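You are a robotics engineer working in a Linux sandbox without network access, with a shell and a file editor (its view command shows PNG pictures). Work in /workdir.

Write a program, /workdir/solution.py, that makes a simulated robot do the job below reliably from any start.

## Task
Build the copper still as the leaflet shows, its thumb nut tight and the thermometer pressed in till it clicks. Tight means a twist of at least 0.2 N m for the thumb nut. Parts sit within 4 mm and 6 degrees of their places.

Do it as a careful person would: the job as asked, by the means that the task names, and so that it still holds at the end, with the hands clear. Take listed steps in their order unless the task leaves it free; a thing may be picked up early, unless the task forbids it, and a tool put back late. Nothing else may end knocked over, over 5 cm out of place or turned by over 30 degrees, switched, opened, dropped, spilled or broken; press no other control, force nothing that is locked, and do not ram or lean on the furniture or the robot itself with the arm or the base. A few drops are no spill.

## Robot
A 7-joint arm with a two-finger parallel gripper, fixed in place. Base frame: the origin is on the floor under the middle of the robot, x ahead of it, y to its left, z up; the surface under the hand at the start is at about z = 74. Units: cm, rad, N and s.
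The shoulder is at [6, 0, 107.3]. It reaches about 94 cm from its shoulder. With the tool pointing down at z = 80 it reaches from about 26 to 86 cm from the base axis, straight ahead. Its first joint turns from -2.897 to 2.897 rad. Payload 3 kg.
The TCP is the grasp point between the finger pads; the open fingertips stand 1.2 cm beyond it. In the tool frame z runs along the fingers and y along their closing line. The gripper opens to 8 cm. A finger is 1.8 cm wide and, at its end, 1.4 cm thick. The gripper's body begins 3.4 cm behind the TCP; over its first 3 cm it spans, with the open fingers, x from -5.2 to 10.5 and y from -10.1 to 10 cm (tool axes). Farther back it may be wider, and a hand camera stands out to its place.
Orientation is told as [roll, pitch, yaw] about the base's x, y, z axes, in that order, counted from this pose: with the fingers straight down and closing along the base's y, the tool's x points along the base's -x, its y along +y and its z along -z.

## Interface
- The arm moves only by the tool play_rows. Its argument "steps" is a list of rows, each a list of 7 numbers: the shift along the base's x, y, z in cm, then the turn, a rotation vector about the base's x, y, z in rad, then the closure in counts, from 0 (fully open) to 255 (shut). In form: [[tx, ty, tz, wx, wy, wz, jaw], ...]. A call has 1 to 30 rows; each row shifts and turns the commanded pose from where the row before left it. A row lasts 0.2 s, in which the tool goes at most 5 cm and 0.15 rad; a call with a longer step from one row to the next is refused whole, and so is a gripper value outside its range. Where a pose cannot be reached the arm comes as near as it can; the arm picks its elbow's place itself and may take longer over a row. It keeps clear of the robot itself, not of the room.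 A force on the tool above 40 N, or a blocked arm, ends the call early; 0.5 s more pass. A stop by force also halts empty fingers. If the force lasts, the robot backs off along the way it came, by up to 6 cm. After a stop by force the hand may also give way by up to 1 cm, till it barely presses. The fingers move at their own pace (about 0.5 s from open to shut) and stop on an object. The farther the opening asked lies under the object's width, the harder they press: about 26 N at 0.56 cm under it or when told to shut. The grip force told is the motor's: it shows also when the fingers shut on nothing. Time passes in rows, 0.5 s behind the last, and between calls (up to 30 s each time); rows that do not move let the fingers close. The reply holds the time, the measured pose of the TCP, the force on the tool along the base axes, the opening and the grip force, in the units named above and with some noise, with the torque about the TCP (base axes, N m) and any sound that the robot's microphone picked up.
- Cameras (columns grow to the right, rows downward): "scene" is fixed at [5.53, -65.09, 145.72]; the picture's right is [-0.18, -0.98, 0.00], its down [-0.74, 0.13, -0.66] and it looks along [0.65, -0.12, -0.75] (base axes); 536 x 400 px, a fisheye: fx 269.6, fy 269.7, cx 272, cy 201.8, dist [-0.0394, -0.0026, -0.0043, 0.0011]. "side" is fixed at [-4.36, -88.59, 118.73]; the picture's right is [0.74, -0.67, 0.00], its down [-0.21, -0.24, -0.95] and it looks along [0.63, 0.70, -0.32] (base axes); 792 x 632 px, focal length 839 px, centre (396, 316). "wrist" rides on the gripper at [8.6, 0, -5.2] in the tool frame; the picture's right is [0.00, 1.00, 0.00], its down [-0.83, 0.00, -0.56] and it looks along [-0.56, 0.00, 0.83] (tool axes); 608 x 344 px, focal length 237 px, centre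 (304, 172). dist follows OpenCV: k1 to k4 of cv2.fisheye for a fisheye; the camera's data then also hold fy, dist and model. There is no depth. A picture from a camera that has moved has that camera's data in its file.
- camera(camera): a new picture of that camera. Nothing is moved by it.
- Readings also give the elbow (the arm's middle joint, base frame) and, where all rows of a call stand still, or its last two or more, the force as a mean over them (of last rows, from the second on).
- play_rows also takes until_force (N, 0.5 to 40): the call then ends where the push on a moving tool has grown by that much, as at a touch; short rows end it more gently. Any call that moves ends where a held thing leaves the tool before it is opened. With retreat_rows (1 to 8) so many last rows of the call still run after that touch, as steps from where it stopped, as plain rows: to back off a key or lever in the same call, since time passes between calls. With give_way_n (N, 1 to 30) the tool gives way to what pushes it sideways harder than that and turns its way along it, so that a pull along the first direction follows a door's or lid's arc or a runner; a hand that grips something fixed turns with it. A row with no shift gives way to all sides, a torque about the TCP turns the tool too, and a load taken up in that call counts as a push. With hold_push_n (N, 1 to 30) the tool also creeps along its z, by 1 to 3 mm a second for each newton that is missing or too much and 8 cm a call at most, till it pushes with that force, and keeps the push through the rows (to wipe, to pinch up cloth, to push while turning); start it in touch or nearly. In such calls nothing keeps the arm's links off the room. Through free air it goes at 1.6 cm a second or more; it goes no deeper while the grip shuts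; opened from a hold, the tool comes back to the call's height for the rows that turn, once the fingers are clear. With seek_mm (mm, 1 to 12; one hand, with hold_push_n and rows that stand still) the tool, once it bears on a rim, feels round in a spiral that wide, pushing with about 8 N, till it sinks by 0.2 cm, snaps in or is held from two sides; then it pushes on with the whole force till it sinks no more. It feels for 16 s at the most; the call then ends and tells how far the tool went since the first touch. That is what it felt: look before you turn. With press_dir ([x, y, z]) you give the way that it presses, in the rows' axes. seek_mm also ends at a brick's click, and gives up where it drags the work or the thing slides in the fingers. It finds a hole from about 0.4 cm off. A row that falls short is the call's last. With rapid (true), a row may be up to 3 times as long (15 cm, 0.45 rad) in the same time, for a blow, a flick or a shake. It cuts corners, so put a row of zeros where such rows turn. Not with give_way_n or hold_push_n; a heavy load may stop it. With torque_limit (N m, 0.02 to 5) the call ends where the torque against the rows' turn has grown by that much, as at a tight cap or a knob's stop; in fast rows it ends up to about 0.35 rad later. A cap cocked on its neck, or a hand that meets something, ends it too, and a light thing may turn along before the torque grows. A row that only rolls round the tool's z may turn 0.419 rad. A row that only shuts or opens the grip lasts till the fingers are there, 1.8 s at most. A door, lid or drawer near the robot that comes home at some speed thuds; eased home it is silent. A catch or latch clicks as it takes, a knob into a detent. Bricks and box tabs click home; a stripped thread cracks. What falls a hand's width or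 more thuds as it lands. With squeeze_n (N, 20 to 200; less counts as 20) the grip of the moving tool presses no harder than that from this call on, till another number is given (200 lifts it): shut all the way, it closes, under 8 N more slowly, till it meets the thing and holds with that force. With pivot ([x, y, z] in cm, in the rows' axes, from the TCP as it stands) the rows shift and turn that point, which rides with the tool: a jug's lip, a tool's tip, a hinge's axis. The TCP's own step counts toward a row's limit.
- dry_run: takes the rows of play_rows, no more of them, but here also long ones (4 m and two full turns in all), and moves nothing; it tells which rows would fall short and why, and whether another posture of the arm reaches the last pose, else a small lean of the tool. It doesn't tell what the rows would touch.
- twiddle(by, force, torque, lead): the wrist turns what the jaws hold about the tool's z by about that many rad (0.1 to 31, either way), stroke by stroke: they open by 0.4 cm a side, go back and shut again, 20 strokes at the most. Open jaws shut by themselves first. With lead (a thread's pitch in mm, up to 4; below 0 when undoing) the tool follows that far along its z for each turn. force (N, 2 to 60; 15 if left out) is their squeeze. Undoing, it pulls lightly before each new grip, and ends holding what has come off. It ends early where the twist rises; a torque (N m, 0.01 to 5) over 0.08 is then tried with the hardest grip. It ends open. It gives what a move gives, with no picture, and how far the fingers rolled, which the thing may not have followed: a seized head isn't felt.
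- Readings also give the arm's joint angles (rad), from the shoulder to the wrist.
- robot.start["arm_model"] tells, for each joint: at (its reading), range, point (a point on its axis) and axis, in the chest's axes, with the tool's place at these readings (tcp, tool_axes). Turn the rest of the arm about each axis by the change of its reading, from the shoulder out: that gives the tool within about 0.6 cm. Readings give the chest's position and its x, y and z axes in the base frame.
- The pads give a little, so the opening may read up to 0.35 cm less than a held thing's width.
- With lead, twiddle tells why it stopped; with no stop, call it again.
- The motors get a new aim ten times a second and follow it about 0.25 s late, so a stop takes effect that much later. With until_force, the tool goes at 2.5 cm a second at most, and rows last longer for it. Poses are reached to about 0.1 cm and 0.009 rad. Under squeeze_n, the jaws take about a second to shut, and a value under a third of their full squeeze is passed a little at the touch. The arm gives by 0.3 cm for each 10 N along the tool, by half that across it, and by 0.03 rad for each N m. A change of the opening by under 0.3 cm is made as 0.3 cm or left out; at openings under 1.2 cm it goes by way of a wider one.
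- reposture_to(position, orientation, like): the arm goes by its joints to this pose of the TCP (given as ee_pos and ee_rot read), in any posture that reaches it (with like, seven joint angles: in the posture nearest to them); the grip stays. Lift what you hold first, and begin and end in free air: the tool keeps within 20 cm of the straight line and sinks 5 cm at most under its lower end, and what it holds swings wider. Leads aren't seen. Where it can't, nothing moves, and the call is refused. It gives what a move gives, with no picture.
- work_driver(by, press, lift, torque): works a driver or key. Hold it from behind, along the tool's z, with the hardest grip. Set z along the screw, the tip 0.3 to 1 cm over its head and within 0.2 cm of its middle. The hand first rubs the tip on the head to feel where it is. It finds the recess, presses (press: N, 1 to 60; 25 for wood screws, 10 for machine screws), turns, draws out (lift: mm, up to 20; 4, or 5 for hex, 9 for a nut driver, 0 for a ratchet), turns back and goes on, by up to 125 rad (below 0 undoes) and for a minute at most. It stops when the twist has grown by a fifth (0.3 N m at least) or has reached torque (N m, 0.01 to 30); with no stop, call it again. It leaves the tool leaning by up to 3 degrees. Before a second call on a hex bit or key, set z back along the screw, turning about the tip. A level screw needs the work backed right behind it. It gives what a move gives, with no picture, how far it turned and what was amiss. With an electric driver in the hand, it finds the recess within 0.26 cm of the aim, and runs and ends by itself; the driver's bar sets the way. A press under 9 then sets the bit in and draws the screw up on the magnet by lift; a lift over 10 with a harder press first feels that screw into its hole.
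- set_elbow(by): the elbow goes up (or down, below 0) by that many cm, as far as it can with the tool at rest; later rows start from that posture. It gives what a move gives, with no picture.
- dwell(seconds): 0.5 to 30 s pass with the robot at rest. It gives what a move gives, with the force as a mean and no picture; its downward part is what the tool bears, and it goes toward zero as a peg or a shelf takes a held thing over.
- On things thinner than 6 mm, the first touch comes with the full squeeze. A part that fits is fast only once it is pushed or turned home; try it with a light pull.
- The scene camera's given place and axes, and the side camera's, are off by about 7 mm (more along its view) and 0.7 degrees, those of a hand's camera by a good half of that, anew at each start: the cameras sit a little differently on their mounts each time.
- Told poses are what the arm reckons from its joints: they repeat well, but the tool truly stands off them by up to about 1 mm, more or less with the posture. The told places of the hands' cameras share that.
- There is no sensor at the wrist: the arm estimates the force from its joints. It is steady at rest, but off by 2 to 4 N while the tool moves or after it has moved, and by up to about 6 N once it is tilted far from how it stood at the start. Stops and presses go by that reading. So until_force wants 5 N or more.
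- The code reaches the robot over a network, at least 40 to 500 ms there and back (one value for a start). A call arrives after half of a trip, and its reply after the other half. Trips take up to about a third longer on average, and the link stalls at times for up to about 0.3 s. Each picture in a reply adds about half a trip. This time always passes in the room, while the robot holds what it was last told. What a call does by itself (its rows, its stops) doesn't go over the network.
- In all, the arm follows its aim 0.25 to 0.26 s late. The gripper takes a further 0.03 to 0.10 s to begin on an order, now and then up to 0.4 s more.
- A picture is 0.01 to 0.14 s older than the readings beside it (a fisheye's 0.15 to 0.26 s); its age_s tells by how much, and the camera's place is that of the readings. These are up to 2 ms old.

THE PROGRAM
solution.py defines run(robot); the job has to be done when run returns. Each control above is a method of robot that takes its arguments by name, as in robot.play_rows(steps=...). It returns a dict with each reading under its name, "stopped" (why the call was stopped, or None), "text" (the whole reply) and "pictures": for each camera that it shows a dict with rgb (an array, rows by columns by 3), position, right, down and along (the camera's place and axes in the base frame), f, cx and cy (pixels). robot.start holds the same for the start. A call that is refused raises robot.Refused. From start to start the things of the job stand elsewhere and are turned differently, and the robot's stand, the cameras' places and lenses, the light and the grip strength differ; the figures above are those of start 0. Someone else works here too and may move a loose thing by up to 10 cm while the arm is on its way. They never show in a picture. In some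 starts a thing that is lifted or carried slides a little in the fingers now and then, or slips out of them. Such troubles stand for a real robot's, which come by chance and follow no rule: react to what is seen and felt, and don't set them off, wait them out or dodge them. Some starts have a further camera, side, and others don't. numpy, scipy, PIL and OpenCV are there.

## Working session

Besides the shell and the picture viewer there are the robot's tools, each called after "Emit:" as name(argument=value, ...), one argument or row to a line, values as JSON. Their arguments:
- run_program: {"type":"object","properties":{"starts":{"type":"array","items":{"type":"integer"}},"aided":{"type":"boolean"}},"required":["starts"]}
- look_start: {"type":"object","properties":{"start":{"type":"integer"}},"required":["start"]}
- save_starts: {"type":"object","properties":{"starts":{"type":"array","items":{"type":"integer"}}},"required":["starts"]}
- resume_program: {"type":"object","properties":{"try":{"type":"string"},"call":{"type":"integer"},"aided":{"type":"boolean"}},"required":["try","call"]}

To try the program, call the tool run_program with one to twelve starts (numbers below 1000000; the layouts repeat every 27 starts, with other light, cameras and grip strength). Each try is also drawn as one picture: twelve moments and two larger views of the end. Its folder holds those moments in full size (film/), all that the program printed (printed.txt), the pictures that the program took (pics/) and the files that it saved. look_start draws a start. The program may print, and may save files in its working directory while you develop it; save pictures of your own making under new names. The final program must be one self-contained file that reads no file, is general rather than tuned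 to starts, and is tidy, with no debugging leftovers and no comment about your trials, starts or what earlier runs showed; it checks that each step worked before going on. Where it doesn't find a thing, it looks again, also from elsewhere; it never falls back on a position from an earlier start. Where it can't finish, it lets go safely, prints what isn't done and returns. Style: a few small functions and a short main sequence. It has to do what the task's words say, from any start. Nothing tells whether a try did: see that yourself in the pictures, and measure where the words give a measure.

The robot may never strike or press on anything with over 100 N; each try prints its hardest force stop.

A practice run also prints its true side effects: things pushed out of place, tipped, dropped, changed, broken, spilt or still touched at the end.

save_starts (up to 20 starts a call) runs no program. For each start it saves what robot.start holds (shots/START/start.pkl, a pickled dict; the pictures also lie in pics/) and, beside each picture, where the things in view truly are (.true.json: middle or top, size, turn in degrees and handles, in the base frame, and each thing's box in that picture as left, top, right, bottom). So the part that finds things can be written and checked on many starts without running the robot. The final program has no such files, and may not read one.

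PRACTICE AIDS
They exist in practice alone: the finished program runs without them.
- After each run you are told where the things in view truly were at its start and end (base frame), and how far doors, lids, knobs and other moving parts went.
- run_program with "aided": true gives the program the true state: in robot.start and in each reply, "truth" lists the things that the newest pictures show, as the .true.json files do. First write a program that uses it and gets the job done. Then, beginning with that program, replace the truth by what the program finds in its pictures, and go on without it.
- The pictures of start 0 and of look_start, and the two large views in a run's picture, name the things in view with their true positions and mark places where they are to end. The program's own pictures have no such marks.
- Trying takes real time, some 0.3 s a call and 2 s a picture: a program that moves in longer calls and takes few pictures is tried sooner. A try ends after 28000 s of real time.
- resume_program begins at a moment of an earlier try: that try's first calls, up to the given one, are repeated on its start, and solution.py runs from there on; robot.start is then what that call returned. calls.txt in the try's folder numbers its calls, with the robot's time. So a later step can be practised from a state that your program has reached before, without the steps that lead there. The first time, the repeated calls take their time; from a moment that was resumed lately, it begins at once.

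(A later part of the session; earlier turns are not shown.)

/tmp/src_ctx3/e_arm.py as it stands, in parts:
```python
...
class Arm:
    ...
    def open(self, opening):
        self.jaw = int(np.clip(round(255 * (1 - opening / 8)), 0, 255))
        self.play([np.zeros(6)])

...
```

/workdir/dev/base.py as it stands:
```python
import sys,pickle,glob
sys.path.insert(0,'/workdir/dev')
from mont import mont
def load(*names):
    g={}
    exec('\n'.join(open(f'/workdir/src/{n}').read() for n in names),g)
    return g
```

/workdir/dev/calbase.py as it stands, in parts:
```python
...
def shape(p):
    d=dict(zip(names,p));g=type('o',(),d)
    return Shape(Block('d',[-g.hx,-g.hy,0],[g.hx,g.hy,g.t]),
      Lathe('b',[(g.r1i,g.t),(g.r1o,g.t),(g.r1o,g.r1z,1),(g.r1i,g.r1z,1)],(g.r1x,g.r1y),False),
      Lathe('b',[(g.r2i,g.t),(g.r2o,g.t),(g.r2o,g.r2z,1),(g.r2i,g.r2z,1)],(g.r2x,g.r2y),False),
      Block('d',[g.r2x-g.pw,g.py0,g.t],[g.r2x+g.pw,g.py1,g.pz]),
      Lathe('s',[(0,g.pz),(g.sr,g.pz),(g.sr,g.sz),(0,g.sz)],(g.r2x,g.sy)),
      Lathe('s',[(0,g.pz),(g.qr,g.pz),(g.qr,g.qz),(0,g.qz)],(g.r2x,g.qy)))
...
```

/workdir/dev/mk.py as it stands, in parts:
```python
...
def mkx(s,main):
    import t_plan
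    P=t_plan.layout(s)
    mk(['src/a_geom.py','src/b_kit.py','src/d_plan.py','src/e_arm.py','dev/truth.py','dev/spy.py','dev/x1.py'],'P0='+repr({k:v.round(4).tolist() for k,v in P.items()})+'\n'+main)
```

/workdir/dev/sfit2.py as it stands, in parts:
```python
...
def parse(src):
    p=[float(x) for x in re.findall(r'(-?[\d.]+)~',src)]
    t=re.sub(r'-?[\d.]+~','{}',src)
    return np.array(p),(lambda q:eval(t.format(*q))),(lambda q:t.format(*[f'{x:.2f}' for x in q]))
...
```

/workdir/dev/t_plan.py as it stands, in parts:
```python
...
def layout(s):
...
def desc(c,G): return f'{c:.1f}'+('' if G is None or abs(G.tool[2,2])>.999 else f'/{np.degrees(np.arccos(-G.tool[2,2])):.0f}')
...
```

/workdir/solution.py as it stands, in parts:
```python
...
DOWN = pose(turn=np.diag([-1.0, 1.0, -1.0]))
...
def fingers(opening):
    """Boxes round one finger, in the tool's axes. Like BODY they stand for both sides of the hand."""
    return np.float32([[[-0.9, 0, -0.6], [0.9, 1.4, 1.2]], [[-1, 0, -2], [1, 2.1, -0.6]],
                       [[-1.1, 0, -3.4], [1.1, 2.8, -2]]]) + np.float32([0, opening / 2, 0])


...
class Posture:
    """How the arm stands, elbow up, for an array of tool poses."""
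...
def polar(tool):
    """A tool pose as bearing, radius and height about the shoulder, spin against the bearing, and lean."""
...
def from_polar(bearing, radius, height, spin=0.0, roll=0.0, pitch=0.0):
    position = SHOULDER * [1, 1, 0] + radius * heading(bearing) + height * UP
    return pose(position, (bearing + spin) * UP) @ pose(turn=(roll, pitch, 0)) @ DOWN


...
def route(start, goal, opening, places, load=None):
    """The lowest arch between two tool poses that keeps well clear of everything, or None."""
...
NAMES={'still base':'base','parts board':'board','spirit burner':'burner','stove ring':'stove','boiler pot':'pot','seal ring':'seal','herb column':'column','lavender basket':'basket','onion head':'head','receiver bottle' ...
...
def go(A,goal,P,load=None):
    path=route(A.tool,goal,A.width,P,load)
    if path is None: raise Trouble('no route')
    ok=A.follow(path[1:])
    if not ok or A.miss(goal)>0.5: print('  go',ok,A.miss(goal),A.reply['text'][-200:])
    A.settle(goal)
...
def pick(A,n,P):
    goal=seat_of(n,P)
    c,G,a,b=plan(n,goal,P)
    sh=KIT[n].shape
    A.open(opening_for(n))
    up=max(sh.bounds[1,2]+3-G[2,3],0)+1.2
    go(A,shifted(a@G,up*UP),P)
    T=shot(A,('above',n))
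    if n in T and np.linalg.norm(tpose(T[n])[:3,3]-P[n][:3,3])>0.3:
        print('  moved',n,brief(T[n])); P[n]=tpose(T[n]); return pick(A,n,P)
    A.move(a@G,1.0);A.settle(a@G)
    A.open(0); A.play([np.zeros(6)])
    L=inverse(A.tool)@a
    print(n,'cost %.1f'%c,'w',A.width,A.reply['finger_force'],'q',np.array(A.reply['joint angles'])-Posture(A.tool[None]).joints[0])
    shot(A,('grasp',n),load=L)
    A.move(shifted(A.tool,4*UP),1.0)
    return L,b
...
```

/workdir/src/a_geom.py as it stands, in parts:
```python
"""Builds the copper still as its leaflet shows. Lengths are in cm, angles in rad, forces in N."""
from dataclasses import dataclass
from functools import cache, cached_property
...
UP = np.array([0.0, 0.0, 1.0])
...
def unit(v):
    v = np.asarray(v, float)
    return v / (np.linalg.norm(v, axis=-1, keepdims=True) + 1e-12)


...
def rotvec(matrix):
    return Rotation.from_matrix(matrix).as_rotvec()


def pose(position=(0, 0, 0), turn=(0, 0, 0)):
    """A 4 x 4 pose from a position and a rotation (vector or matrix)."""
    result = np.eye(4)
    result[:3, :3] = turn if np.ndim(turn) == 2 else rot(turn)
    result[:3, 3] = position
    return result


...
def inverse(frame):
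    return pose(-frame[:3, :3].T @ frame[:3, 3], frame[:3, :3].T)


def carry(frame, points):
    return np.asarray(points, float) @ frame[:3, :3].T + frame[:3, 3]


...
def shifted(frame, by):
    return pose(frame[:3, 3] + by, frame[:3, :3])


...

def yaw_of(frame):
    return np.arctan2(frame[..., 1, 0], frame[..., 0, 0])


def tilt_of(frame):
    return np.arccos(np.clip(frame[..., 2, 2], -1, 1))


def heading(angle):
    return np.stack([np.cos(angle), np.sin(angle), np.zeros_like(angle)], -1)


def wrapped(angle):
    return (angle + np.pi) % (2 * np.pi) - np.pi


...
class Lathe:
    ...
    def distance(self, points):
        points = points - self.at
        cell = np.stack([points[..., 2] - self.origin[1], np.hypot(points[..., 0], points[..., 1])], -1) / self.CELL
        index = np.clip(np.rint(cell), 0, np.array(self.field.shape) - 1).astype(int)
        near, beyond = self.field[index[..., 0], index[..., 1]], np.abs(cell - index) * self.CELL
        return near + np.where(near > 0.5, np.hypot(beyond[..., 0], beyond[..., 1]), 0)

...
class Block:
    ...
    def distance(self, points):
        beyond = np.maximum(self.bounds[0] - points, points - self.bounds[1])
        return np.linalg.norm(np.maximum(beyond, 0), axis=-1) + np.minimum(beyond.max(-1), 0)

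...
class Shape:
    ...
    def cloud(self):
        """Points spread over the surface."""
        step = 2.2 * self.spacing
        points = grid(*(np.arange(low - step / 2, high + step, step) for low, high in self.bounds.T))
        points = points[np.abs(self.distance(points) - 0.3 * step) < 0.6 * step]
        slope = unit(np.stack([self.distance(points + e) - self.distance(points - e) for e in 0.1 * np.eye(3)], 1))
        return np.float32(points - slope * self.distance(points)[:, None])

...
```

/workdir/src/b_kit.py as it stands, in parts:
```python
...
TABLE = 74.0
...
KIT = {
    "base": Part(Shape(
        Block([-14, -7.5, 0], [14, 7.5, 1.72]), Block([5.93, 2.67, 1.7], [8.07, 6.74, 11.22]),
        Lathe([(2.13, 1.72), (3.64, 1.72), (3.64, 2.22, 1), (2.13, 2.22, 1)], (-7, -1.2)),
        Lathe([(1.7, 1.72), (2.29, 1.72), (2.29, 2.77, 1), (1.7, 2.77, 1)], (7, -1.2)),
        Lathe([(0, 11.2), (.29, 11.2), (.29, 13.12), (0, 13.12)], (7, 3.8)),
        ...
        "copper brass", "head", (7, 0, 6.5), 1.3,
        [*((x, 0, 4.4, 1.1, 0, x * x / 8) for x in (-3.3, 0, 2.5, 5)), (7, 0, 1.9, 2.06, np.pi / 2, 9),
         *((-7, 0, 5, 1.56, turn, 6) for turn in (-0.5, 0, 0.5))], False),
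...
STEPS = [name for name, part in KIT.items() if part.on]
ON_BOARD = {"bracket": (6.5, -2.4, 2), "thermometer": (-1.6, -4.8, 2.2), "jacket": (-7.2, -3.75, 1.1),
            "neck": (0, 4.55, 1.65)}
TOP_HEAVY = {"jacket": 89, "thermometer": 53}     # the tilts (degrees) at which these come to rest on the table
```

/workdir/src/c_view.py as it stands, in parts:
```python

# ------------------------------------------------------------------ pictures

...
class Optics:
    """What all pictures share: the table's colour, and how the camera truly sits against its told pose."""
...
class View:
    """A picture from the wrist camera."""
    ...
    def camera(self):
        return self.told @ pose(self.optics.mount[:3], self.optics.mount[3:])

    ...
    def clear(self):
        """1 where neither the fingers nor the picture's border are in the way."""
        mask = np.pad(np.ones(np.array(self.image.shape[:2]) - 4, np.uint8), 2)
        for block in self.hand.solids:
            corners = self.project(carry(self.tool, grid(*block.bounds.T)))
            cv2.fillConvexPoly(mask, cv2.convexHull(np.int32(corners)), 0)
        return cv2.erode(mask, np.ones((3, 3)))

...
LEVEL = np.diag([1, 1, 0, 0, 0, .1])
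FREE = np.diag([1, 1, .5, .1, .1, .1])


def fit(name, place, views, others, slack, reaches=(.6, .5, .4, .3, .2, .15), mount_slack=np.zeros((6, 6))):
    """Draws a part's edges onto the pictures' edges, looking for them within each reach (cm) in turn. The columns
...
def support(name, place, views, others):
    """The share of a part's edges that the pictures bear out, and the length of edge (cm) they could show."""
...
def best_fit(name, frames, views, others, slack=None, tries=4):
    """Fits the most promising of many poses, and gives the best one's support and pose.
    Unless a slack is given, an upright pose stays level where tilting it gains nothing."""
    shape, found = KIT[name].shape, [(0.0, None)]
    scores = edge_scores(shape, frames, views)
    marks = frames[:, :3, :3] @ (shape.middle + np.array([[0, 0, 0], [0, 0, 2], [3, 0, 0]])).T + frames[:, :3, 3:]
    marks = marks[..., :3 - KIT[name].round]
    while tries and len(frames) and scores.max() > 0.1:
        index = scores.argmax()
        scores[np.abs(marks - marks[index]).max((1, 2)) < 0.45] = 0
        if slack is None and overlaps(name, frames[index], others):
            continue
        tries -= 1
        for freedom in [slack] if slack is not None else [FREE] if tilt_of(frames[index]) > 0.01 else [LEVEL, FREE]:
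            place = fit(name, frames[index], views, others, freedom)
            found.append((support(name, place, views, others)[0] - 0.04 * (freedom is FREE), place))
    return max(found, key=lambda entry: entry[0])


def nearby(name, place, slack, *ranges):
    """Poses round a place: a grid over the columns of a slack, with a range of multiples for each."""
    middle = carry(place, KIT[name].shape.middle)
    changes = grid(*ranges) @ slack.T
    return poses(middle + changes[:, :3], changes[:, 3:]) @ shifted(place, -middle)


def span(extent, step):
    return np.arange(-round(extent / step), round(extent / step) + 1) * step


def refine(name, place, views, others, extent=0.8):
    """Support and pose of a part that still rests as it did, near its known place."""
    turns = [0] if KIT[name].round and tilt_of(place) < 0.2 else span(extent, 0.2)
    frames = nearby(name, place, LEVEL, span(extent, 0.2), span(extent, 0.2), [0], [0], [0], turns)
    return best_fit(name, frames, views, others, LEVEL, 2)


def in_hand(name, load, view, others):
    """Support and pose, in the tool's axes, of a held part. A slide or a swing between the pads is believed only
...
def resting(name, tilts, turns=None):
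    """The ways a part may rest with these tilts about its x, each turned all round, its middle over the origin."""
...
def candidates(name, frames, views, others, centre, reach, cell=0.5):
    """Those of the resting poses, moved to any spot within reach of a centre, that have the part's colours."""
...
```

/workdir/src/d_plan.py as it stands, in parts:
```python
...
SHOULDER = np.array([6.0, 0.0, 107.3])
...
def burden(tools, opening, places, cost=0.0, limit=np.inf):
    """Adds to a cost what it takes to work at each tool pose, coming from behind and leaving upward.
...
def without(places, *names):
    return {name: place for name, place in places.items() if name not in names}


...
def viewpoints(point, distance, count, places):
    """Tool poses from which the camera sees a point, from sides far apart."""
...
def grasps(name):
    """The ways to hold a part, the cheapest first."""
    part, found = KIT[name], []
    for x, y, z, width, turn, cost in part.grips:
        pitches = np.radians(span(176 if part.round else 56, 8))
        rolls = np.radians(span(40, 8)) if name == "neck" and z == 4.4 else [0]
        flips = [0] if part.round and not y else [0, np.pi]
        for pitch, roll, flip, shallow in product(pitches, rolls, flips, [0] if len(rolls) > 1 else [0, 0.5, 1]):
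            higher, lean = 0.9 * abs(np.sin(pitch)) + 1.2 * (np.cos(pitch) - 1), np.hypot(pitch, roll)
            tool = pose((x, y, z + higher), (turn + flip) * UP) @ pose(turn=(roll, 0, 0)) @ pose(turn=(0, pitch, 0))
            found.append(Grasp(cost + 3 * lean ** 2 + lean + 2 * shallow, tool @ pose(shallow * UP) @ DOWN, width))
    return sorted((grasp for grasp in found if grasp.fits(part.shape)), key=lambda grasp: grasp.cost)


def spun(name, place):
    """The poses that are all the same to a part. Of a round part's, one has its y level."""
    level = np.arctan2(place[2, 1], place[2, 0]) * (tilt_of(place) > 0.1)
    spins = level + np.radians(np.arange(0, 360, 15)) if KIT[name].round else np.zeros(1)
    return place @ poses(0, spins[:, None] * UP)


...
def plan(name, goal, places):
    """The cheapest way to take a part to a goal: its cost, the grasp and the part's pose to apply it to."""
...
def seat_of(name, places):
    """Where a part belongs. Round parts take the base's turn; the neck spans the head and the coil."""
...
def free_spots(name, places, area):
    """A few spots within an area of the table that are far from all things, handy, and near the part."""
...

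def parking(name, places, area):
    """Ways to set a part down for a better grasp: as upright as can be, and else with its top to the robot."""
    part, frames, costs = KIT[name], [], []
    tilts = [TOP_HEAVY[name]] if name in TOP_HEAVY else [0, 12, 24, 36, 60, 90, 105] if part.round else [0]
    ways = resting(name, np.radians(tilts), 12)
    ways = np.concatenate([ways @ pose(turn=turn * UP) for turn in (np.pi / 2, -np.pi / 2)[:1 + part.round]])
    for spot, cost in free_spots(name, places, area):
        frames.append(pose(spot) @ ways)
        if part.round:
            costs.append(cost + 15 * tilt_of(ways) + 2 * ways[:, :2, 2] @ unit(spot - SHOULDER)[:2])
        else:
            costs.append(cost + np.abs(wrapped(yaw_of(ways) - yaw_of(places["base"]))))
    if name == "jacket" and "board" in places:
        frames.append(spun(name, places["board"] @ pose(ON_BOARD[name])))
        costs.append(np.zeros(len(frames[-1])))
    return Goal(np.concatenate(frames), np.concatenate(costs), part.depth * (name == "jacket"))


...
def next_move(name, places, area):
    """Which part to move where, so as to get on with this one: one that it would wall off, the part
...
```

View /workdir/dev/v/m2.png

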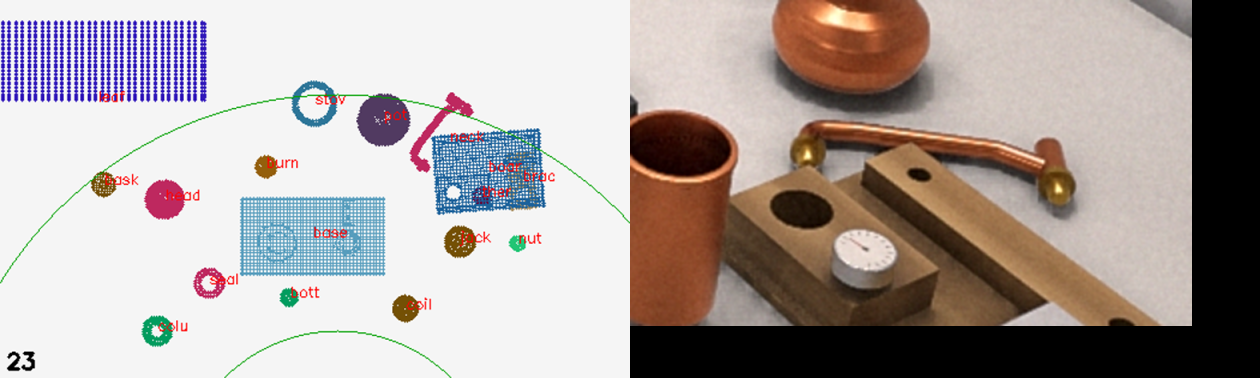

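```bash
cd /workdir && python - <<'EOF'
s=open('src/b_kit.py').read()
s=s.replace("(7, 0, 1.9, 2.06, np.pi / 2, 9)","(7, 0, 1.2, 2.06, np.pi / 2, 12)")
s=s.replace('''TOP_HEAVY = {"jacket": 89, "thermometer": 53}     # the tilts (degrees) at which these come to rest on the table''',
'''SET_DOWN = {"jacket": [89], "thermometer": [53], "bracket": [0], "neck": [0, 94, -94]}    # tilts in degrees''')
open('src/b_kit.py','w').write(s)
s=open('src/d_plan.py').read()
a=s.index('        rolls = np.radians(span(40, 8))');b=s.index("            higher, lean =")
s=s[:a]+'''        flips = [0] if part.round and not y else [0, np.pi]
        manners = [(0, shallow) for shallow in (0, 0.5, 1)]
        if name == "neck" and z == 4.4:
            manners = [(roll, 0) for roll in np.radians(span(40, 8))] + [(1.64, 0.6), (-1.64, 0.6)]
        for pitch, flip, (roll, shallow) in product(pitches, flips, manners):
'''+s[b:]
s=s.replace('''            tool = pose((x, y, z + higher), (turn + flip) * UP) @ pose(turn=(roll, 0, 0)) @ pose(turn=(0, pitch, 0))
''','''            tool = pose((x, y, z), (turn + flip) * UP) @ pose(turn=(roll, 0, 0)) @ pose(higher * UP, (0, pitch, 0))
''')
a=s.index('def parking(');b=s.index('    if name == "jacket" and "board"')
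s=s[:a]+'''def parking(name, places, area):
    """Ways to set a part down for a better grasp: as upright as can be, and else with its top away from the robot."""
    part, frames, costs = KIT[name], [], []
    ways = resting(name, np.radians(SET_DOWN.get(name, [0, 12, 24, 36, 60, 90, 105])), 12)
    if part.round:
        ways = np.concatenate([ways @ pose(turn=turn * UP) for turn in (np.pi / 2, -np.pi / 2)])
    askew = np.abs(wrapped(yaw_of(ways) - yaw_of(places["base"]))) * (tilt_of(ways) < 0.1) * (not part.round)
    for spot, cost in free_spots(name, places, area):
        frames.append(pose(spot) @ ways)
        costs.append(cost + askew + tilt_of(ways) * (15 - 3 * ways[:, :2, 2] @ unit(spot - SHOULDER)[:2]))
'''+s[b:]
open('src/d_plan.py','w').write(s)
EOF
cat > dev/t_lying.py <<'EOF'
from t_plan import *
rs=np.random.RandomState(int(sys.argv[1]))
cases=[a.split(':') for a in sys.argv[2:]]
for n,tilt in cases:
  out=[];t=time.time()
  for s in rs.choice([0,1,2,3,4,5,6,7,8,9,10,11,13,14,15,17,18,19,20,21,22,25,26],6,replace=False):
    P=layout(s);area=Delaunay([p[:2,3] for p in P.values()])
    for m in STEPS[:STEPS.index(n)]: P[m]=seat_of(m,P)
    while 1:
        F=pose(carry(P['base'],[rs.uniform(-30,30),rs.uniform(-18,22),0]),rs.uniform(0,6.3)*UP)@resting(n,[np.radians(float(tilt))])[0]
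        c=carry(F,KIT[n].shape.cloud)
        if all(KIT[o].shape.distance(carry(inverse(G),c)).min()>0.3 for o,G in without(P,n).items()): break
    P[n]=F;o=f'L{s}:'
    for k in range(5):
        m,g=next_move(n,P,area)
        if m is None: o+=f' STUCK{carry(inverse(P["base"]),P[n][:3,3])[:2].round()}';break
        c,G,a=plan(m,g,P);b=g.frames[burden(g.frames@G.tool,G.opening,without(P,m),g.costs).argmin()]
        if g.costs.max()==0: o+=' '+desc(c,G);break
        tl=np.degrees(tilt_of(b));o+=f' {m[:3]}@{tl:.0f}'
        if KIT[m].round and m not in SET_DOWN:
            b=pose([*carry(b,KIT[m].shape.middle)[:2],74],(np.arctan2(b[1,2],b[0,2])+np.pi/2)*UP)@resting(m,[0 if tl<30 else np.pi/2])[0]
        P[m]=b
    else: o+=' LOOP'
    out.append(o)
  print(n,tilt,' | '.join(out),round(time.time()-t),flush=True)
EOF
export OMP_NUM_THREADS=1 OPENBLAS_NUM_THREADS=1; (timeout 570 python dev/t_lying.py 1 neck:94 neck:-94 jacket:89 coil:90 thermometer:53 thermometer:90 thermometer:180 > /tmp/a.txt 2>&1 &  timeout 570 python dev/t_lying.py 2 burner:90 basket:90 bottle:90 column:88 head:40 head:122 nut:90 nut:180 pot:125 seal:180 stove:90 bracket:0 > /tmp/b.txt 2>&1; wait); cat /tmp/a.txt /tmp/b.txt
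```

```text
neck 94 L22: nec@94 25.9/48 | L19: 23.8/94 | L3: 28.3/94 | L14: 25.4/94 | L21: 27.4/94 | L18: STUCK[-26.  16.] 31
neck -94 L19: nec@94 nec@94 nec@94 nec@94 nec@94 LOOP | L26: nec@94 nec@94 nec@94 nec@94 nec@94 LOOP | L4: the@53 nec@94 25.0/48 | L14: nec@94 24.9/48 | L11: nec@94 25.0/48 | L22: STUCK[-18.  17.] 105
jacket 89 L11: 8.0/40 | L15: 19.1/72 | L3: 14.7/72 | L8: 16.0/72 | L6: 13.1/72 | L20: 19.1/48 14
coil 90 L9: 12.0/56 | L20: 10.4/48 | L19: 12.6/64 | L1: 8.6/40 | L6: 15.0/72 | L8: coi@24 0.0 18
thermometer 53 L18: STUCK[ 2. 20.] | L14: STUCK[-7. 19.] | L11: 4.2/32 | L19: 4.2/32 | L13: 3.3/24 | L22: 7.9/48 5
thermometer 90 L11: STUCK[-12.  19.] | L17: 11.8/48 | L5: 14.5/64 | L1: 10.4/48 | L9: STUCK[-6. 22.] | L8: 17.0/72 11
thermometer 180 L1: STUCK[-29.  -6.] | L22: STUCK[ 22. -11.] | L7: STUCK[-27.  -0.] | L20: STUCK[-26.  14.] | L3: STUCK[-27.  -7.] | L4: STUCK[-26.   8.] 6
burner 90 L22: bur@24 1.0 | L0: bur@36 bur@36 bur@36 bur@36 bur@36 LOOP | L25: bur@24 1.2 | L6: coi@0 bur@36 20.2/40 | L15: bur@36 bur@24 1.1 | L18: bur@60 bur@24 1.0 81
basket 90 L6: 20.6/72 | L4: 24.5/80 | L10: bas@60 24.0/80 | L14: 14.1/56 | L3: 10.3/40 | L1: 15.5/72 28
bottle 90 L25: 13.2/40 | L15: 18.5/64 | L21: 13.4/48 | L1: nec@0 bot@24 2.1/16 | L0: bot@36 12.6/48 | L2: nec@0 bot@60 bot@12 2.1/16 48
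column 88 L26: 13.1/72 | L22: 21.0/80 | L18: 16.5/64 | L15: 8.2/40 | L14: 10.3/56 | L1: 11.5/64 21
head 40 L25: 2.1/16 | L1: 3.3/8 | L22: 2.0/16 | L13: 6.5/24 | L20: 2.2/16 | L26: 3.2/32 8
head 122 L26: STUCK[-15.  18.] | L13: STUCK[-8. 16.] | L10: 25.2/88 | L3: 22.2/72 | L19: bot@0 26.0/88 | L1: STUCK[-16. -11.] 9
nut 90 L0: nut@60 15.6/64 | L26: 27.7/80 | L7: 21.0/56 | L22: nut@90 11.9/48 | L2: 11.9/48 | L15: 21.9/80 20
nut 180 L17: jac@0 nut@105 14.0/56 | L10: nut@105 21.6/80 | L0: nut@105 11.9/48 | L19: nut@105 11.9/48 | L22: jac@0 nut@105 19.8/64 | L7: nut@105 12.0/48 36
pot 125 L4: 22.7/80 | L9: 20.3/72 | L7: 23.0/72 | L5: STUCK[ 20. -15.] | L6: jac@0 24.2/80 | L20: 30.3/88 10
seal 180 L3: STUCK[-13.  11.] | L9: STUCK[  4. -12.] | L1: STUCK[22. -8.] | L0: STUCK[-17.   6.] | L6: STUCK[21. -6.] | L25: STUCK[ 29. -15.] 30
stove 90 L4: jac@0 15.5/48 | L25: 12.2/40 | L0: 10.9/40 | L5: col@0 19.1/48 | L10: 8.9/32 | L3: 12.3/40 14
bracket 0 L11: bra@0 3.7/8 | L21: 14.3 | L6: bra@0 3.8/8 | L15: 5.2 | L7: 9.7 | L4: 7.3/24 31
```

```bash
cd /workdir && cat > src/e_arm.py <<'EOF'


# ------------------------------------------------------------------ the arm

class Trouble(Exception):
    """A step went wrong; it may be tried again after a new look."""


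class Arm:
    def __init__(self, robot):
        self.robot, self.jaw, self.heard = robot, 0, ""
        self.note(robot.start)

    def note(self, reply):
        self.reply, self.width = reply, reply["gripper_width"]
        self.tool = pose(reply["ee_pos"], Rotation.from_euler("xyz", reply["ee_rot"]).as_matrix()) @ DOWN
        self.heard += str(reply.get("heard") or "")
        return reply

    def play(self, steps, **options):
        """Plays shifts and turns; False if something stopped them."""
        for first in range(0, len(steps), 30):
            rows = [[*map(float, step), self.jaw] for step in steps[first:first + 30]]
            if self.note(self.robot.play_rows(steps=rows, **options))["stopped"]:
                return False
        return True

    def follow(self, path, stride=3.5, swing=0.14, **options):
        """Goes through the tool poses in rows of at most a stride (cm) and a swing (rad)."""
        steps = []
        for a, b in zip([self.tool, *path], path):
            step = np.r_[b[:3, 3] - a[:3, 3], rotvec(b[:3, :3] @ a[:3, :3].T)]
            count = int(max(np.linalg.norm(step[:3]) / stride, np.linalg.norm(step[3:]) / swing)) + 1
            steps += [step / count] * count
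        return self.play(steps, **options)

    def move(self, goal, stride=3.5, **options):
        return self.follow([goal], stride, **options)

    def rise(self, height):
        return self.move(shifted(self.tool, height * UP), 1.5)

    def settle(self, goal):
        """Goes to a pose near by and takes out what is left of the error."""
        for _ in range(3):
            if apart(goal, self.tool) > 0.05:
                self.move(goal, 1.0, swing=0.05)

    def open(self, opening):
        self.jaw = int(np.clip(round(255 * (1 - opening / 8)), 0, 255))
        self.play([np.zeros(6)])

    def repose(self, goal):
        """Rises clear of everything and goes by the joints to a pose up there, into the posture with the elbow up."""
        over = polar(self.tool)
        over[1:3] = np.clip(over[1], 35, 66), goal[2, 3]
        self.follow([shifted(self.tool, max(92 - self.tool[2, 3], 0) * UP), from_polar([over])[0]], 4.5)
        turn = Rotation.from_matrix((goal @ DOWN)[:3, :3]).as_euler("xyz")
        self.note(self.robot.reposture_to(position=goal[:3, 3].tolist(), orientation=turn.tolist(),
                                          like=Posture(goal[None]).joints[0].tolist()))
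EOF
cat > src/f_bench.py <<'EOF'


# ------------------------------------------------------------------ keeping track of things

@dataclass
class Load:
    """A held part: its pose in the tool's axes, and what corrects the camera's reading of that pose."""
    name: str
    pose: np.ndarray
    width: float
    correction: np.ndarray


class Bench:
    """The arm with its camera, and what is known of where things are."""

    def __init__(self, robot):
        self.arm, self.optics, self.area, self.load = Arm(robot), None, None, None
        self.places, self.lost, self.secured = {}, {}, set()

    def look(self):
        self.arm.play([np.zeros(6)])
        picture = self.arm.robot.camera(camera="wrist")["pictures"]["wrist"]
        self.optics = self.optics or Optics(np.percentile(picture["rgb"], 70, (0, 1)), np.zeros(6))
        return View(picture, self.arm.tool, self.arm.width, self.optics)

    def look_from(self, tools):
        views = []
        for tool in tools:
            self.travel(tool, exact=False)
            views.append(self.look())
        return views

    def straighten(self):
        bearing, radius = polar(self.arm.tool)[:2]
        self.arm.repose(from_polar([[bearing, np.clip(radius, 40, 60), 116, 0, 0, 0]])[0])

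    def travel(self, goal, exact=True):
        arm, load = self.arm, self.load
        if apart(goal, arm.tool) > 1.5:
            if not load and abs(arm.reply["joint angles"][2]) > 0.7:
                self.straighten()
            points = carry(load.pose, KIT[load.name].shape.cloud[::3]) if load else None
            path = route(arm.tool, goal, arm.width, self.places, points)
            if path is None:
                raise Trouble("there is no free way")
            if not arm.follow(path, 3.2 if load else 4.6):
                raise Trouble(arm.reply["stopped"])
        if exact:
            arm.settle(goal)
            if apart(goal, arm.tool) > 0.4:
                raise Trouble("the arm does not get there")

    def lose(self, name, near=None):
        place = self.places.pop(name, None)
        self.lost[name] = place if near is None else near
        self.secured.discard(name)

    def record(self, name, place):
        """Notes a part's pose; on its seat a part is level and at the height of the seat."""
        self.places[name] = place
        self.lost.pop(name, None)
        if seated(name, self.places):
            seat, middle = seat_of(name, self.places), KIT[name].shape.middle
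            level = pose(turn=yaw_of(seat if KIT[name].round else place) * UP)
            self.places[name] = shifted(level, [*(carry(place, middle) - carry(level, middle))[:2], seat[2, 3]])

    def review(self, views):
        """Strikes off the things that these pictures show to have left their places."""
        for name, place in without(self.places, "leaflet").items():
            shape = KIT[name].shape
            near = [view for view in views if np.linalg.norm(carry(place, shape.middle) - view.camera[:3, 3]) < 42]
            strength, length = support(name, place, near, without(self.places, name))
            if length > 3 * shape.radius + 4 and strength < 0.3:
                self.lose(name)


def seated(name, places):
    part = KIT[name]
    if name not in places or part.on not in places:
        return False
    error = inverse(seat_of(name, places)) @ places[name]
    x, y, z = carry(error, part.shape.middle) - part.shape.middle
    turn = tilt_of(error) if part.round else np.linalg.norm(rotvec(error[:3, :3]))
    height, lean = SEAT_PLAY.get(name, (0.35, 0.09))
    return np.hypot(x, y) < 0.5 and -0.5 < z < height and turn < lean


def find_base(bench):
    """Looks round from above until the still's base shows."""
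    bearing = polar(bench.arm.tool)[0]
    for radius, turn in product((40, 55), (0, -0.6, -1.2, 0.6, 1.2)):
        bench.arm.repose(from_polar([[np.clip(bearing + turn, -2.7, 2.7), radius, 112, 0, 0, 0.15]])[0])
        view = bench.look()
        frames = candidates("base", resting("base", [0]), [view], {}, view.tool[:3, 3], 55, 1.0)
        strength, place = best_fit("base", frames, [view], {}, np.diag([1, 1, .5, 0, 0, .05]))
        if strength > 0.7:
            return pose([*place[:2, 3], TABLE], yaw_of(place) * UP)
    raise Trouble("the base of the still was not found")


def survey(bench, aside=0.0):
    """Pictures of the whole table."""
    middle = wrapped(yaw_of(bench.places["base"]) + np.pi / 2) + aside
    rows = [(middle + turn, 34, 111, 0, 0, 0.2) for turn in (-0.66, 0, 0.66)]
    return bench.look_from(from_polar(rows + [(middle + turn, 58, 111, 0, 0, 0.1) for turn in (0.55, 0, -0.55)]))


def calibrate(bench, views):
    """Fits the base's pose and the camera's true seat together, to pictures of the base from all sides."""
    base = bench.places["base"]
    bearing, radius = polar(base @ DOWN)[:2]
    rows = [(bearing, radius, 93, spin, 0, 0) for spin in (-1.5, -0.1, 1.3, 2.8)]
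    rows += [(bearing, radius - 10, 93, 0, 0, -0.3), (bearing, radius + 8, 95, 0, 0, 0.45)]
    views = views + bench.look_from(from_polar(rows))
    bench.places["base"] = fit("base", base, views, {}, LEVEL, np.geomspace(2.5, 0.15, 24), MOUNT)
    if support("base", bench.places["base"], views, {})[0] < 0.6:
        raise Trouble("the pictures of the base do not agree")


def search(name, views, places, centre, reach, tilts):
    """Support and pose of the best match for a thing, on the table round a centre, on the board or on its seat."""
    ways = resting(name, np.radians(tilts))
    if name == "leaflet":
        ways = ways[np.abs(wrapped(yaw_of(ways) - yaw_of(places["base"]))) < 0.5]
    frames = [candidates(name, ways, views, places, centre, reach, 1.0 if KIT[name].shape.radius > 10 else 0.5)]
    if name in ON_BOARD and "board" in places:
        frames.append([places["board"] @ pose(ON_BOARD[name])])
    if KIT[name].on in places:
        frames.append(round_seat(name, seat_of(name, places)))
    return best_fit(name, np.concatenate(frames), views, places)


def round_seat(name, seat):
    """Poses in which a part may stand on its seat, home or not."""
    heights, leans = np.arange(0, KIT[name].depth + 0.5, 0.3) / 0.5, span(3, 1.5)
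    return nearby(name, seat, FREE, span(0.3, 0.3), span(0.3, 0.3), heights, leans, leans, [0])


def take_stock(bench):
    bench.places["base"] = find_base(bench)
    views = survey(bench)
    calibrate(bench, views)
    centre = carry(bench.places["base"], [0, 5, 0])
    for name in sorted(without(KIT, "base"), key=lambda name: -len(KIT[name].shape.cloud)):
        strength, place = search(name, views, bench.places, centre, 62, [60 * (name == "leaflet")])
        bench.lost[name] = None
        if strength > 0.5:
            bench.record(name, place)
    bench.area = Delaunay([place[:2, 3] for place in bench.places.values()])


def look_closely(bench, name, place, views, count):
    """Support and pose of a part, after more pictures from near by of where it seems to be."""
    shape, others = KIT[name].shape, without(bench.places, name)
    top = carry(place, shape.middle) + 0.6 * (carry(place, shape.cloud)[:, 2].max() - carry(place, shape.middle)[2]) * UP
    views = views + bench.look_from(viewpoints(top, 9 + shape.radius, count, {**others, name: place}))
    frames = [nearby(name, place, FREE, *[span(0.6, 0.3)] * 3, *[span(1.5, 1.5)] * 3)]
    if KIT[name].on in others:
        frames.append(round_seat(name, seat_of(name, others)))
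    return (*best_fit(name, np.concatenate(frames), views, others), views)


def locate(bench, name):
    """Looks for a lost thing: round where it was last, then all over the table, and closely where it seems to be."""
    last = bench.lost[name]
    tilts = range(0, 181 if KIT[name].round else 360, 15) if KIT[name].on else [60 * (name == "leaflet")]
    for aside in ([None] if last is not None else []) + [0.15, -0.2]:
        if aside is None:
            centre, reach = last[:3, 3] * [1, 1, 0] + (TABLE + 3) * UP, 24
            views = bench.look_from(viewpoints(centre, 24, 3, bench.places))
        else:
            centre, reach, views = carry(bench.places["base"], [0, 5, 0]), 62, survey(bench, aside)
        bench.review(views)
        strength, place = search(name, views, bench.places, centre, reach, tilts)
        if strength > 0.3:
            bench.places[name] = place
            strength, place, _ = look_closely(bench, name, place, [], 3)
            del bench.places[name]
            if strength > 0.5:
                return bench.record(name, place)
    raise Trouble(f"the {name} was not found")
EOF
cat > src/g_job.py <<'EOF'


# ------------------------------------------------------------------ handling

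def line_up(bench, name, goal):
    """Brings the open hand before a part and makes sure of the part's pose; gives the grasp and the tool's pose."""
    for looks in range(4):
        _, grasp, start = plan(name, goal, bench.places)
        if grasp is None:
            raise Trouble(f"the {name} cannot be reached")
        before = start @ grasp.tool @ pose(-6 * UP)
        there = looks == 3 or looks and apart(before, bench.arm.tool) < 1.5
        bench.arm.open(grasp.opening)
        bench.travel(before)
        if there:
            return grasp, start @ grasp.tool
        view = bench.look()
        strength, place = refine(name, bench.places[name], [view], without(bench.places, name))
        if strength < 0.45:
            bench.lose(name)
        else:
            bench.places[name] = place
        bench.review([view])
        if name not in bench.places:
            raise Trouble(f"the {name} is not where it was")


def take(bench, name, goal):
    """Grasps a part and lifts it."""
    arm = bench.arm
    grasp, tool = line_up(bench, name, goal)
    arm.move(tool, 0.5, until_force=9)
    if apart(tool, arm.tool) > 0.5:
        bench.lose(name)
        raise Trouble(f"the hand met something on its way to the {name}")
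    arm.settle(tool)
    arm.open(0)
    bench.lose(name)
    if abs(arm.width - grasp.width) > 0.45:
        raise Trouble(f"the grip on the {name} is {arm.width} cm wide")
    held = shifted(inverse(grasp.tool), carry(inverse(arm.tool), tool[:3, 3]) * [1, 0, 1])
    strength, seen = in_hand(name, held, bench.look(), bench.places)
    agreed = strength < 0.5 or apart(seen, held) < 0.9
    bench.load = Load(name, held if agreed else seen, arm.width, inverse(seen) @ held if agreed else np.eye(4))
    del bench.lost[name]
    if not arm.rise(3):
        raise Trouble(arm.reply["stopped"])


def has_slid(bench):
    """Looks at the held part and notes how it now sits between the fingers."""
    load, view = bench.load, bench.look()
    if bench.arm.width < load.width - 0.6:
        raise Trouble(f"the {load.name} slipped out")
    strength, seen = in_hand(load.name, load.pose @ inverse(load.correction), view, bench.places)
    slid = strength > 0.4 and apart(seen @ load.correction, load.pose, 4) > 0.18
    if slid:
        load.pose = seen @ load.correction
    return slid


def hover(bench, goal):
    """Carries the held part to just above a goal; gives the tool's pose for the part to be there."""
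    load = bench.load
    for _ in range(4):
        tools = goal.frames @ inverse(load.pose)
        nearness = [0.05 * min(apart(tool, bench.arm.tool), 20) for tool in tools]
        cost = burden(tools, load.width + 0.9, bench.places, goal.costs + nearness)
        if np.isinf(cost).all():
            raise Trouble(f"the {load.name} cannot be put there as it is held")
        bench.travel(shifted(tools[cost.argmin()], (goal.depth + 2) * UP))
        if not has_slid(bench):
            break
    return goal.frames[cost.argmin()] @ inverse(load.pose)


def set_in(bench, goal):
    """Lowers the held part till it bears. Where it stops too high, it is tried a little to each side."""
    arm, name = bench.arm, bench.load.name
    for offset in FEELING if goal.depth else FEELING[:1]:
        tool = shifted(hover(bench, goal), offset)
        arm.settle(shifted(tool, (goal.depth + 0.7) * UP))
        arm.heard = ""
        arm.move(shifted(tool, -0.6 * UP), 0.15, until_force=12 if name == "thermometer" and goal.depth else 6)
        if arm.width < bench.load.width - 0.6:
            raise Trouble(f"the {name} slipped out")
        if arm.tool[2, 3] - tool[2, 3] < KIT[name].proud or not goal.depth:
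            return
        arm.move(shifted(tool, (goal.depth + 2) * UP), 1.0)
    raise Trouble(f"the {name} does not go in")


def let_go(bench):
    """Opens the hand, backs off, and looks at how the part stands."""
    arm, name = bench.arm, bench.load.name
    bench.places[name], bench.load = arm.tool @ bench.load.pose, None
    arm.open(arm.width + 1)
    arm.move(arm.tool @ pose(-8 * UP), 1.5)
    inspect(bench, name)


def inspect(bench, name):
    strength, place, views = look_closely(bench, name, bench.places[name], [bench.look()], 2)
    if strength > 0.45:
        bench.record(name, place)
    else:
        bench.lose(name)
    bench.review(views)


def press(arm):
    """Pushes down in small steps until a click is heard; whether it was."""
    for _ in range(30):
        if "snap" in arm.heard or arm.reply["contact_force"][2] > 34 or not arm.play([[0, 0, -0.1, 0, 0, 0]]):
            break
    return "snap" in arm.heard


def transfer(bench, name, goal):
    take(bench, name, goal)
    set_in(bench, goal)
    if name == "thermometer" and goal.depth and press(bench.arm):
        bench.secured.add(name)
    let_go(bench)


def press_thermometer(bench):
    """Presses the thermometer home with the shut fingertips."""
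    arm = bench.arm
    tools = spun("thermometer", bench.places["thermometer"]) @ pose(4.2 * UP) @ DOWN
    tool = tools[burden(tools, 0, without(bench.places, "thermometer")).argmin()]
    arm.open(0)
    bench.travel(shifted(tool, 3 * UP))
    arm.heard = ""
    arm.move(shifted(tool, -0.5 * UP), 0.15, until_force=6)
    press(arm)
    height = arm.tool[2, 3] - tool[2, 3]
    arm.rise(8)
    arm.open(4)
    if "snap" in arm.heard or height < 0.2:
        bench.secured.add("thermometer")
    inspect(bench, "thermometer")


def wrist_arc(tool, places):
    """Where to begin a clockwise stroke about this upright tool pose, and how far it can go."""
    turns = np.arange(-3.1, 3.2, 0.1)
    tools = from_polar([[*polar(tool)[:3], 0.785 - turn, 0, 0] for turn in turns])
    cost = burden(tools, 4.2, places)
    for steps in range(22, 3, -1):
        worst = np.lib.stride_tricks.sliding_window_view(cost, steps + 1).max(1)
        if worst.min() < 5 + (22 - steps):
            return tools[worst.argmin()], 0.1 * steps
    raise Trouble("there is no room to turn the nut")


def tighten_nut(bench):
    """Runs the nut down its stud, stroke by stroke, until the twist is reached."""
    arm, seat = bench.arm, seat_of("nut", bench.places)
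    start, arc = wrist_arc(seat @ pose(1.7 * UP) @ DOWN, without(bench.places, "nut"))
    arm.open(4)
    bench.travel(shifted(start, 5 * UP))
    if not arm.move(shifted(start, 0.55 * UP), 0.5, until_force=9):
        raise Trouble("the hand met something on its way to the nut")
    for _ in range(int(90 / arc)):
        arm.move(shifted(start, max(arm.tool[2, 3] - start[2, 3], -0.1) * UP), swing=0.14)
        reply = arm.note(arm.robot.twiddle(by=arc, force=60, torque=NUT_TWIST, lead=1.0))
        arm.jaw = round(255 * (1 - 4 / 8))
        if reply["stopped"]:
            break
    arm.open(4)
    arm.rise(8)
    inspect(bench, "nut")
    if "torque asked" not in str(reply["stopped"]):
        raise Trouble("the nut did not come tight")
    bench.secured.add("nut")
    inspect(bench, "bracket")


def recover(bench):
    """After trouble: sets down what is still held, and gets the hand clear."""
    arm, load = bench.arm, bench.load
    if load and arm.width > load.width - 0.6:
        try:
            arm.rise(2)
            set_in(bench, parking(load.name, {**bench.places, load.name: arm.tool @ load.pose}, bench.area))
            return let_go(bench)
        except Trouble:
            if bench.load and arm.width > load.width - 0.6:
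                arm.move(shifted(arm.tool, (TABLE - arm.tool[2, 3]) * UP), 0.4, until_force=6)
    if bench.load:
        bench.lose(load.name, arm.tool @ load.pose)
    bench.load = None
    arm.open(min(8, max(arm.width + 1, 3)))
    arm.move(arm.tool @ pose(-4 * UP), 1.5)
    arm.rise(5)


# ------------------------------------------------------------------ the job

SECURING = {"nut": tighten_nut, "thermometer": press_thermometer}


def undone(bench):
    return [name for name in STEPS
            if not seated(name, bench.places) or name in SECURING and name not in bench.secured]


def advance(bench, name):
    """Does the next thing that is needed for a step of the leaflet."""
    if seated(name, bench.places):
        return SECURING[name](bench)
    mover, goal = next_move(name, bench.places, bench.area)
    if mover is None:
        raise Trouble(f"the {name} cannot be reached")
    transfer(bench, mover, goal)


def build(bench):
    tries = Counter()
    while undone(bench):
        missing = [name for name in bench.lost if tries["find", name] < 3 or name == undone(bench)[0]]
        task = ("find", missing[0]) if missing else ("fit", undone(bench)[0])
        tries[task] += 1
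        if tries[task] > 10:
            return
        try:
            (locate if missing else advance)(bench, task[1])
        except (Trouble, bench.arm.robot.Refused) as trouble:
            print(f"While trying to {task[0]} the {task[1]}: {trouble}")
            recover(bench)


def run(robot):
    bench = Bench(robot)
    try:
        take_stock(bench)
        build(bench)
        bench.straighten()
    except (Trouble, robot.Refused) as trouble:
        print("Giving up:", trouble)
    left = undone(bench)
    print("Not done: " + ", ".join(left) if left else "The still is built.")
EOF
python - <<'EOF'
s=open('src/a_geom.py').read()
s=s.replace("from dataclasses import","from collections import Counter\nfrom dataclasses import")
s=s.replace('''def yaw_of(frame):''','''def apart(a, b, lever=10):
    """How far two poses are apart, a turn counting as on a lever."""
    return np.linalg.norm(a[:3, 3] - b[:3, 3]) + lever * np.linalg.norm(rotvec(a[:3, :3] @ b[:3, :3].T))


def yaw_of(frame):''')
open('src/a_geom.py','w').write(s)
s=open('src/b_kit.py').read()
s+='''SEAT_PLAY = {"bracket": (0.6, 0.25), "nut": (1.0, 0.15), "thermometer": (1.1, 0.15)}    # height and lean while loose
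NUT_TWIST = 0.3
FEELING = [np.zeros(3), *(radius * heading(np.radians(angle)) for radius, angles in (
    (0.2, (0, 180, 90, 270)), (0.35, (45, 225, 135, 315))) for angle in angles)]
'''
open('src/b_kit.py','w').write(s)
s=open('src/c_view.py').read()
s=s.replace("FREE = np.diag([1, 1, .5, .1, .1, .1])\n","FREE = np.diag([1, 1, .5, .1, .1, .1])\nMOUNT = np.diag([.7, .7, .7, .01, .01, .01])\n")
s=s.replace("[FREE] if tilt_of(frames[index]) > 0.01 else [LEVEL, FREE]","[LEVEL, FREE]").replace("an upright pose stays level where tilting it gains nothing","a pose keeps its height and tilt where changing them gains nothing")
open('src/c_view.py','w').write(s)
EOF
cat > dev/trace.py <<'EOF'

# ---------------- development tracing
import pickle as _pickle, time as _time, traceback as _tb
np.set_printoptions(precision=2,suppress=True,linewidth=220)
_LOG=[];_TR={};_B=[None];_CALLS=[0];_F=open('trace.txt','w')
def say(*a): print('%4d %4.0fs %3.0fc'%(_CALLS[0],_B[0].arm.reply['clock'],_time.process_time()),*a,file=_F,flush=True)
class _Spy:
    def __init__(s,robot): s._r=robot; s.start=robot.start; s.Refused=robot.Refused
    def __getattr__(s,name):
        f=getattr(s._r,name)
        def call(**kw):
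            if SABOTAGE: kw=SABOTAGE(s,name,kw)
            r=f(**kw); _CALLS[0]+=1
            if name=='camera':
                _TR.clear();_TR.update({NAMES.get(t['name'],t['name']):t for t in r.get('truth') or []})
            elif (r.get('stopped') and 'until_force' not in kw) or r.get('heard'): say('  [',name,str(r.get('stopped'))[:70],r.get('heard'),r['ee_pos'],']')
            return r
        return call
SABOTAGE=None
def _err(n,F):
    t=_TR.get(n)
    if t is None or F is None: return ''
    return 'err %s tilt %.0f/%s'%(carry(F,KIT[n].shape.middle)-t['centre'],np.degrees(tilt_of(F)),t['tilt'])+('' if KIT[n].round else ' yaw %.0f/%s'%(np.degrees(yaw_of(F)),t['yaw']))
def _wrap(name,after,owner=None):
    f=getattr(owner,name) if owner else globals()[name]
    def g(*a,**k):
        r=f(*a,**k); after(r,*a,**k); return r
    if owner: setattr(owner,name,g)
    else: globals()[name]=g
def _look(v,b):
    import sys
    fr=sys._getframe(2);names=[]
    while fr and len(names)<5: names.append(fr.f_code.co_name);fr=fr.f_back
    _LOG.append(dict(call=_CALLS[0],by=[n for n in names if n not in('g','look_from')][:2],told=v.told,tool=v.tool,w=v.opening,f=v.focal,c=v.centre,truth=dict(_TR),places=dict(b.places),load=b.load and (b.load.name,b.load.pose),mount=b.optics.mount,white=b.optics.white))
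def _init(r,b,robot): _B[0]=b
_wrap('__init__',_init,Bench);_wrap('look',_look,Bench)
_wrap('find_base',lambda r,b:say('base',r[:3,3],_err('base',r)))
_wrap('calibrate',lambda r,b,v:say('cal',b.optics.mount*[1,1,1,100,100,100],_err('base',b.places['base'])))
_wrap('search',lambda r,n,*a:say('search',n,'%.2f'%r[0],r[1] is not None and r[1][:3,3],r[1] is not None and '%.0f'%np.degrees(tilt_of(r[1]))))
_wrap('look_closely',lambda r,b,n,*a:say('close',n,'%.2f'%r[0],len(r[2]),r[1] is not None and (r[1][:3,3],round(np.degrees(tilt_of(r[1])))),_err(n,r[1]),KIT[n].on in b.places and r[1] is not None and 'seat %s'%(r[1][:3,3]-seat_of(n,b.places)[:3,3])))
_wrap('refine',lambda r,n,p,*a:say('refine',n,'%.2f'%r[0],r[1] is not None and r[1][:3,3]-p[:3,3],_err(n,r[1])))
_wrap('in_hand',lambda r,n,l,v,o:say('hand',n,'%.2f'%r[0],r[1][:3,3]-l[:3,3],'%.1f'%np.degrees(np.linalg.norm(rotvec(r[1][:3,:3]@l[:3,:3].T))),_err(n,v.tool@r[1]),'w',v.opening))
_wrap('has_slid',lambda r,b:say('  slid',r,_err(b.load.name,b.arm.tool@b.load.pose)))
_wrap('next_move',lambda r,n,*a:say('MOVE',n,'->',r[0],r[1] and ('seat' if r[1].costs.max()==0 else 'park')))
_wrap('line_up',lambda r,b,n,g:say('grasp',n,r[0].tool[:3,3],'lean %.0f'%np.degrees(np.arccos(-r[0].tool[2,2])),polar(r[1]),'dq',np.array(b.arm.reply['joint angles'])-Posture(b.arm.tool[None]).joints[0]))
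_wrap('lose',lambda r,b,n,near=None:__import__('sys')._getframe(2).f_code.co_name!='take' and say('LOSE',n,__import__('sys')._getframe(2).f_code.co_name),Bench)
_wrap('recover',lambda r,b:say('recovered'))
_wrap('straighten',lambda r,b:say('straighten'),Bench)
_wrap('wrist_arc',lambda r,*a:say('arc',polar(r[0])[3],r[1]))
_wrap('press',lambda r,arm:say('press',r,arm.reply['contact_force'],arm.tool[2,3]))
_H=[None]
_wrap('hover',lambda r,*a:_H.__setitem__(0,r))
def _mv(r,arm,goal,stride=3.5,**k):
    if stride==0.15 and _H[0] is not None: say('  down',not r,arm.tool[:3,3]-_H[0][:3,3],arm.reply['contact_force'])
_wrap('move',_mv,Arm)
_tinit=Trouble.__init__
def _ti(s,*a): _tinit(s,*a); say('TROUBLE',*[str(x)[:110] for x in a])
Trouble.__init__=_ti
_run=run
def run(robot):
    try: _run(_Spy(robot))
    except Exception: say(_tb.format_exc()); print(_tb.format_exc()[-600:])
    finally:
        say('END',undone(_B[0]));_pickle.dump(_LOG,open('log.pkl','wb'))
EOF
cat > dev/mk.py <<'EOF'
import sys,glob
def mk(extra=()):
    files=sorted(glob.glob('/workdir/src/*.py'))+[f'/workdir/dev/{e}.py' for e in extra]
    open('/workdir/solution.py','w').write(''.join(open(f).read() for f in files))
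if __name__=='__main__': mk(sys.argv[1:])
EOF
python dev/mk.py truth trace && python -c "
import ast;ast.parse(open('/workdir/solution.py').read())" && wc -l solution.py; python -m pyflakes solution.py 2>/dev/null | head
```

```text
1536 solution.py
```

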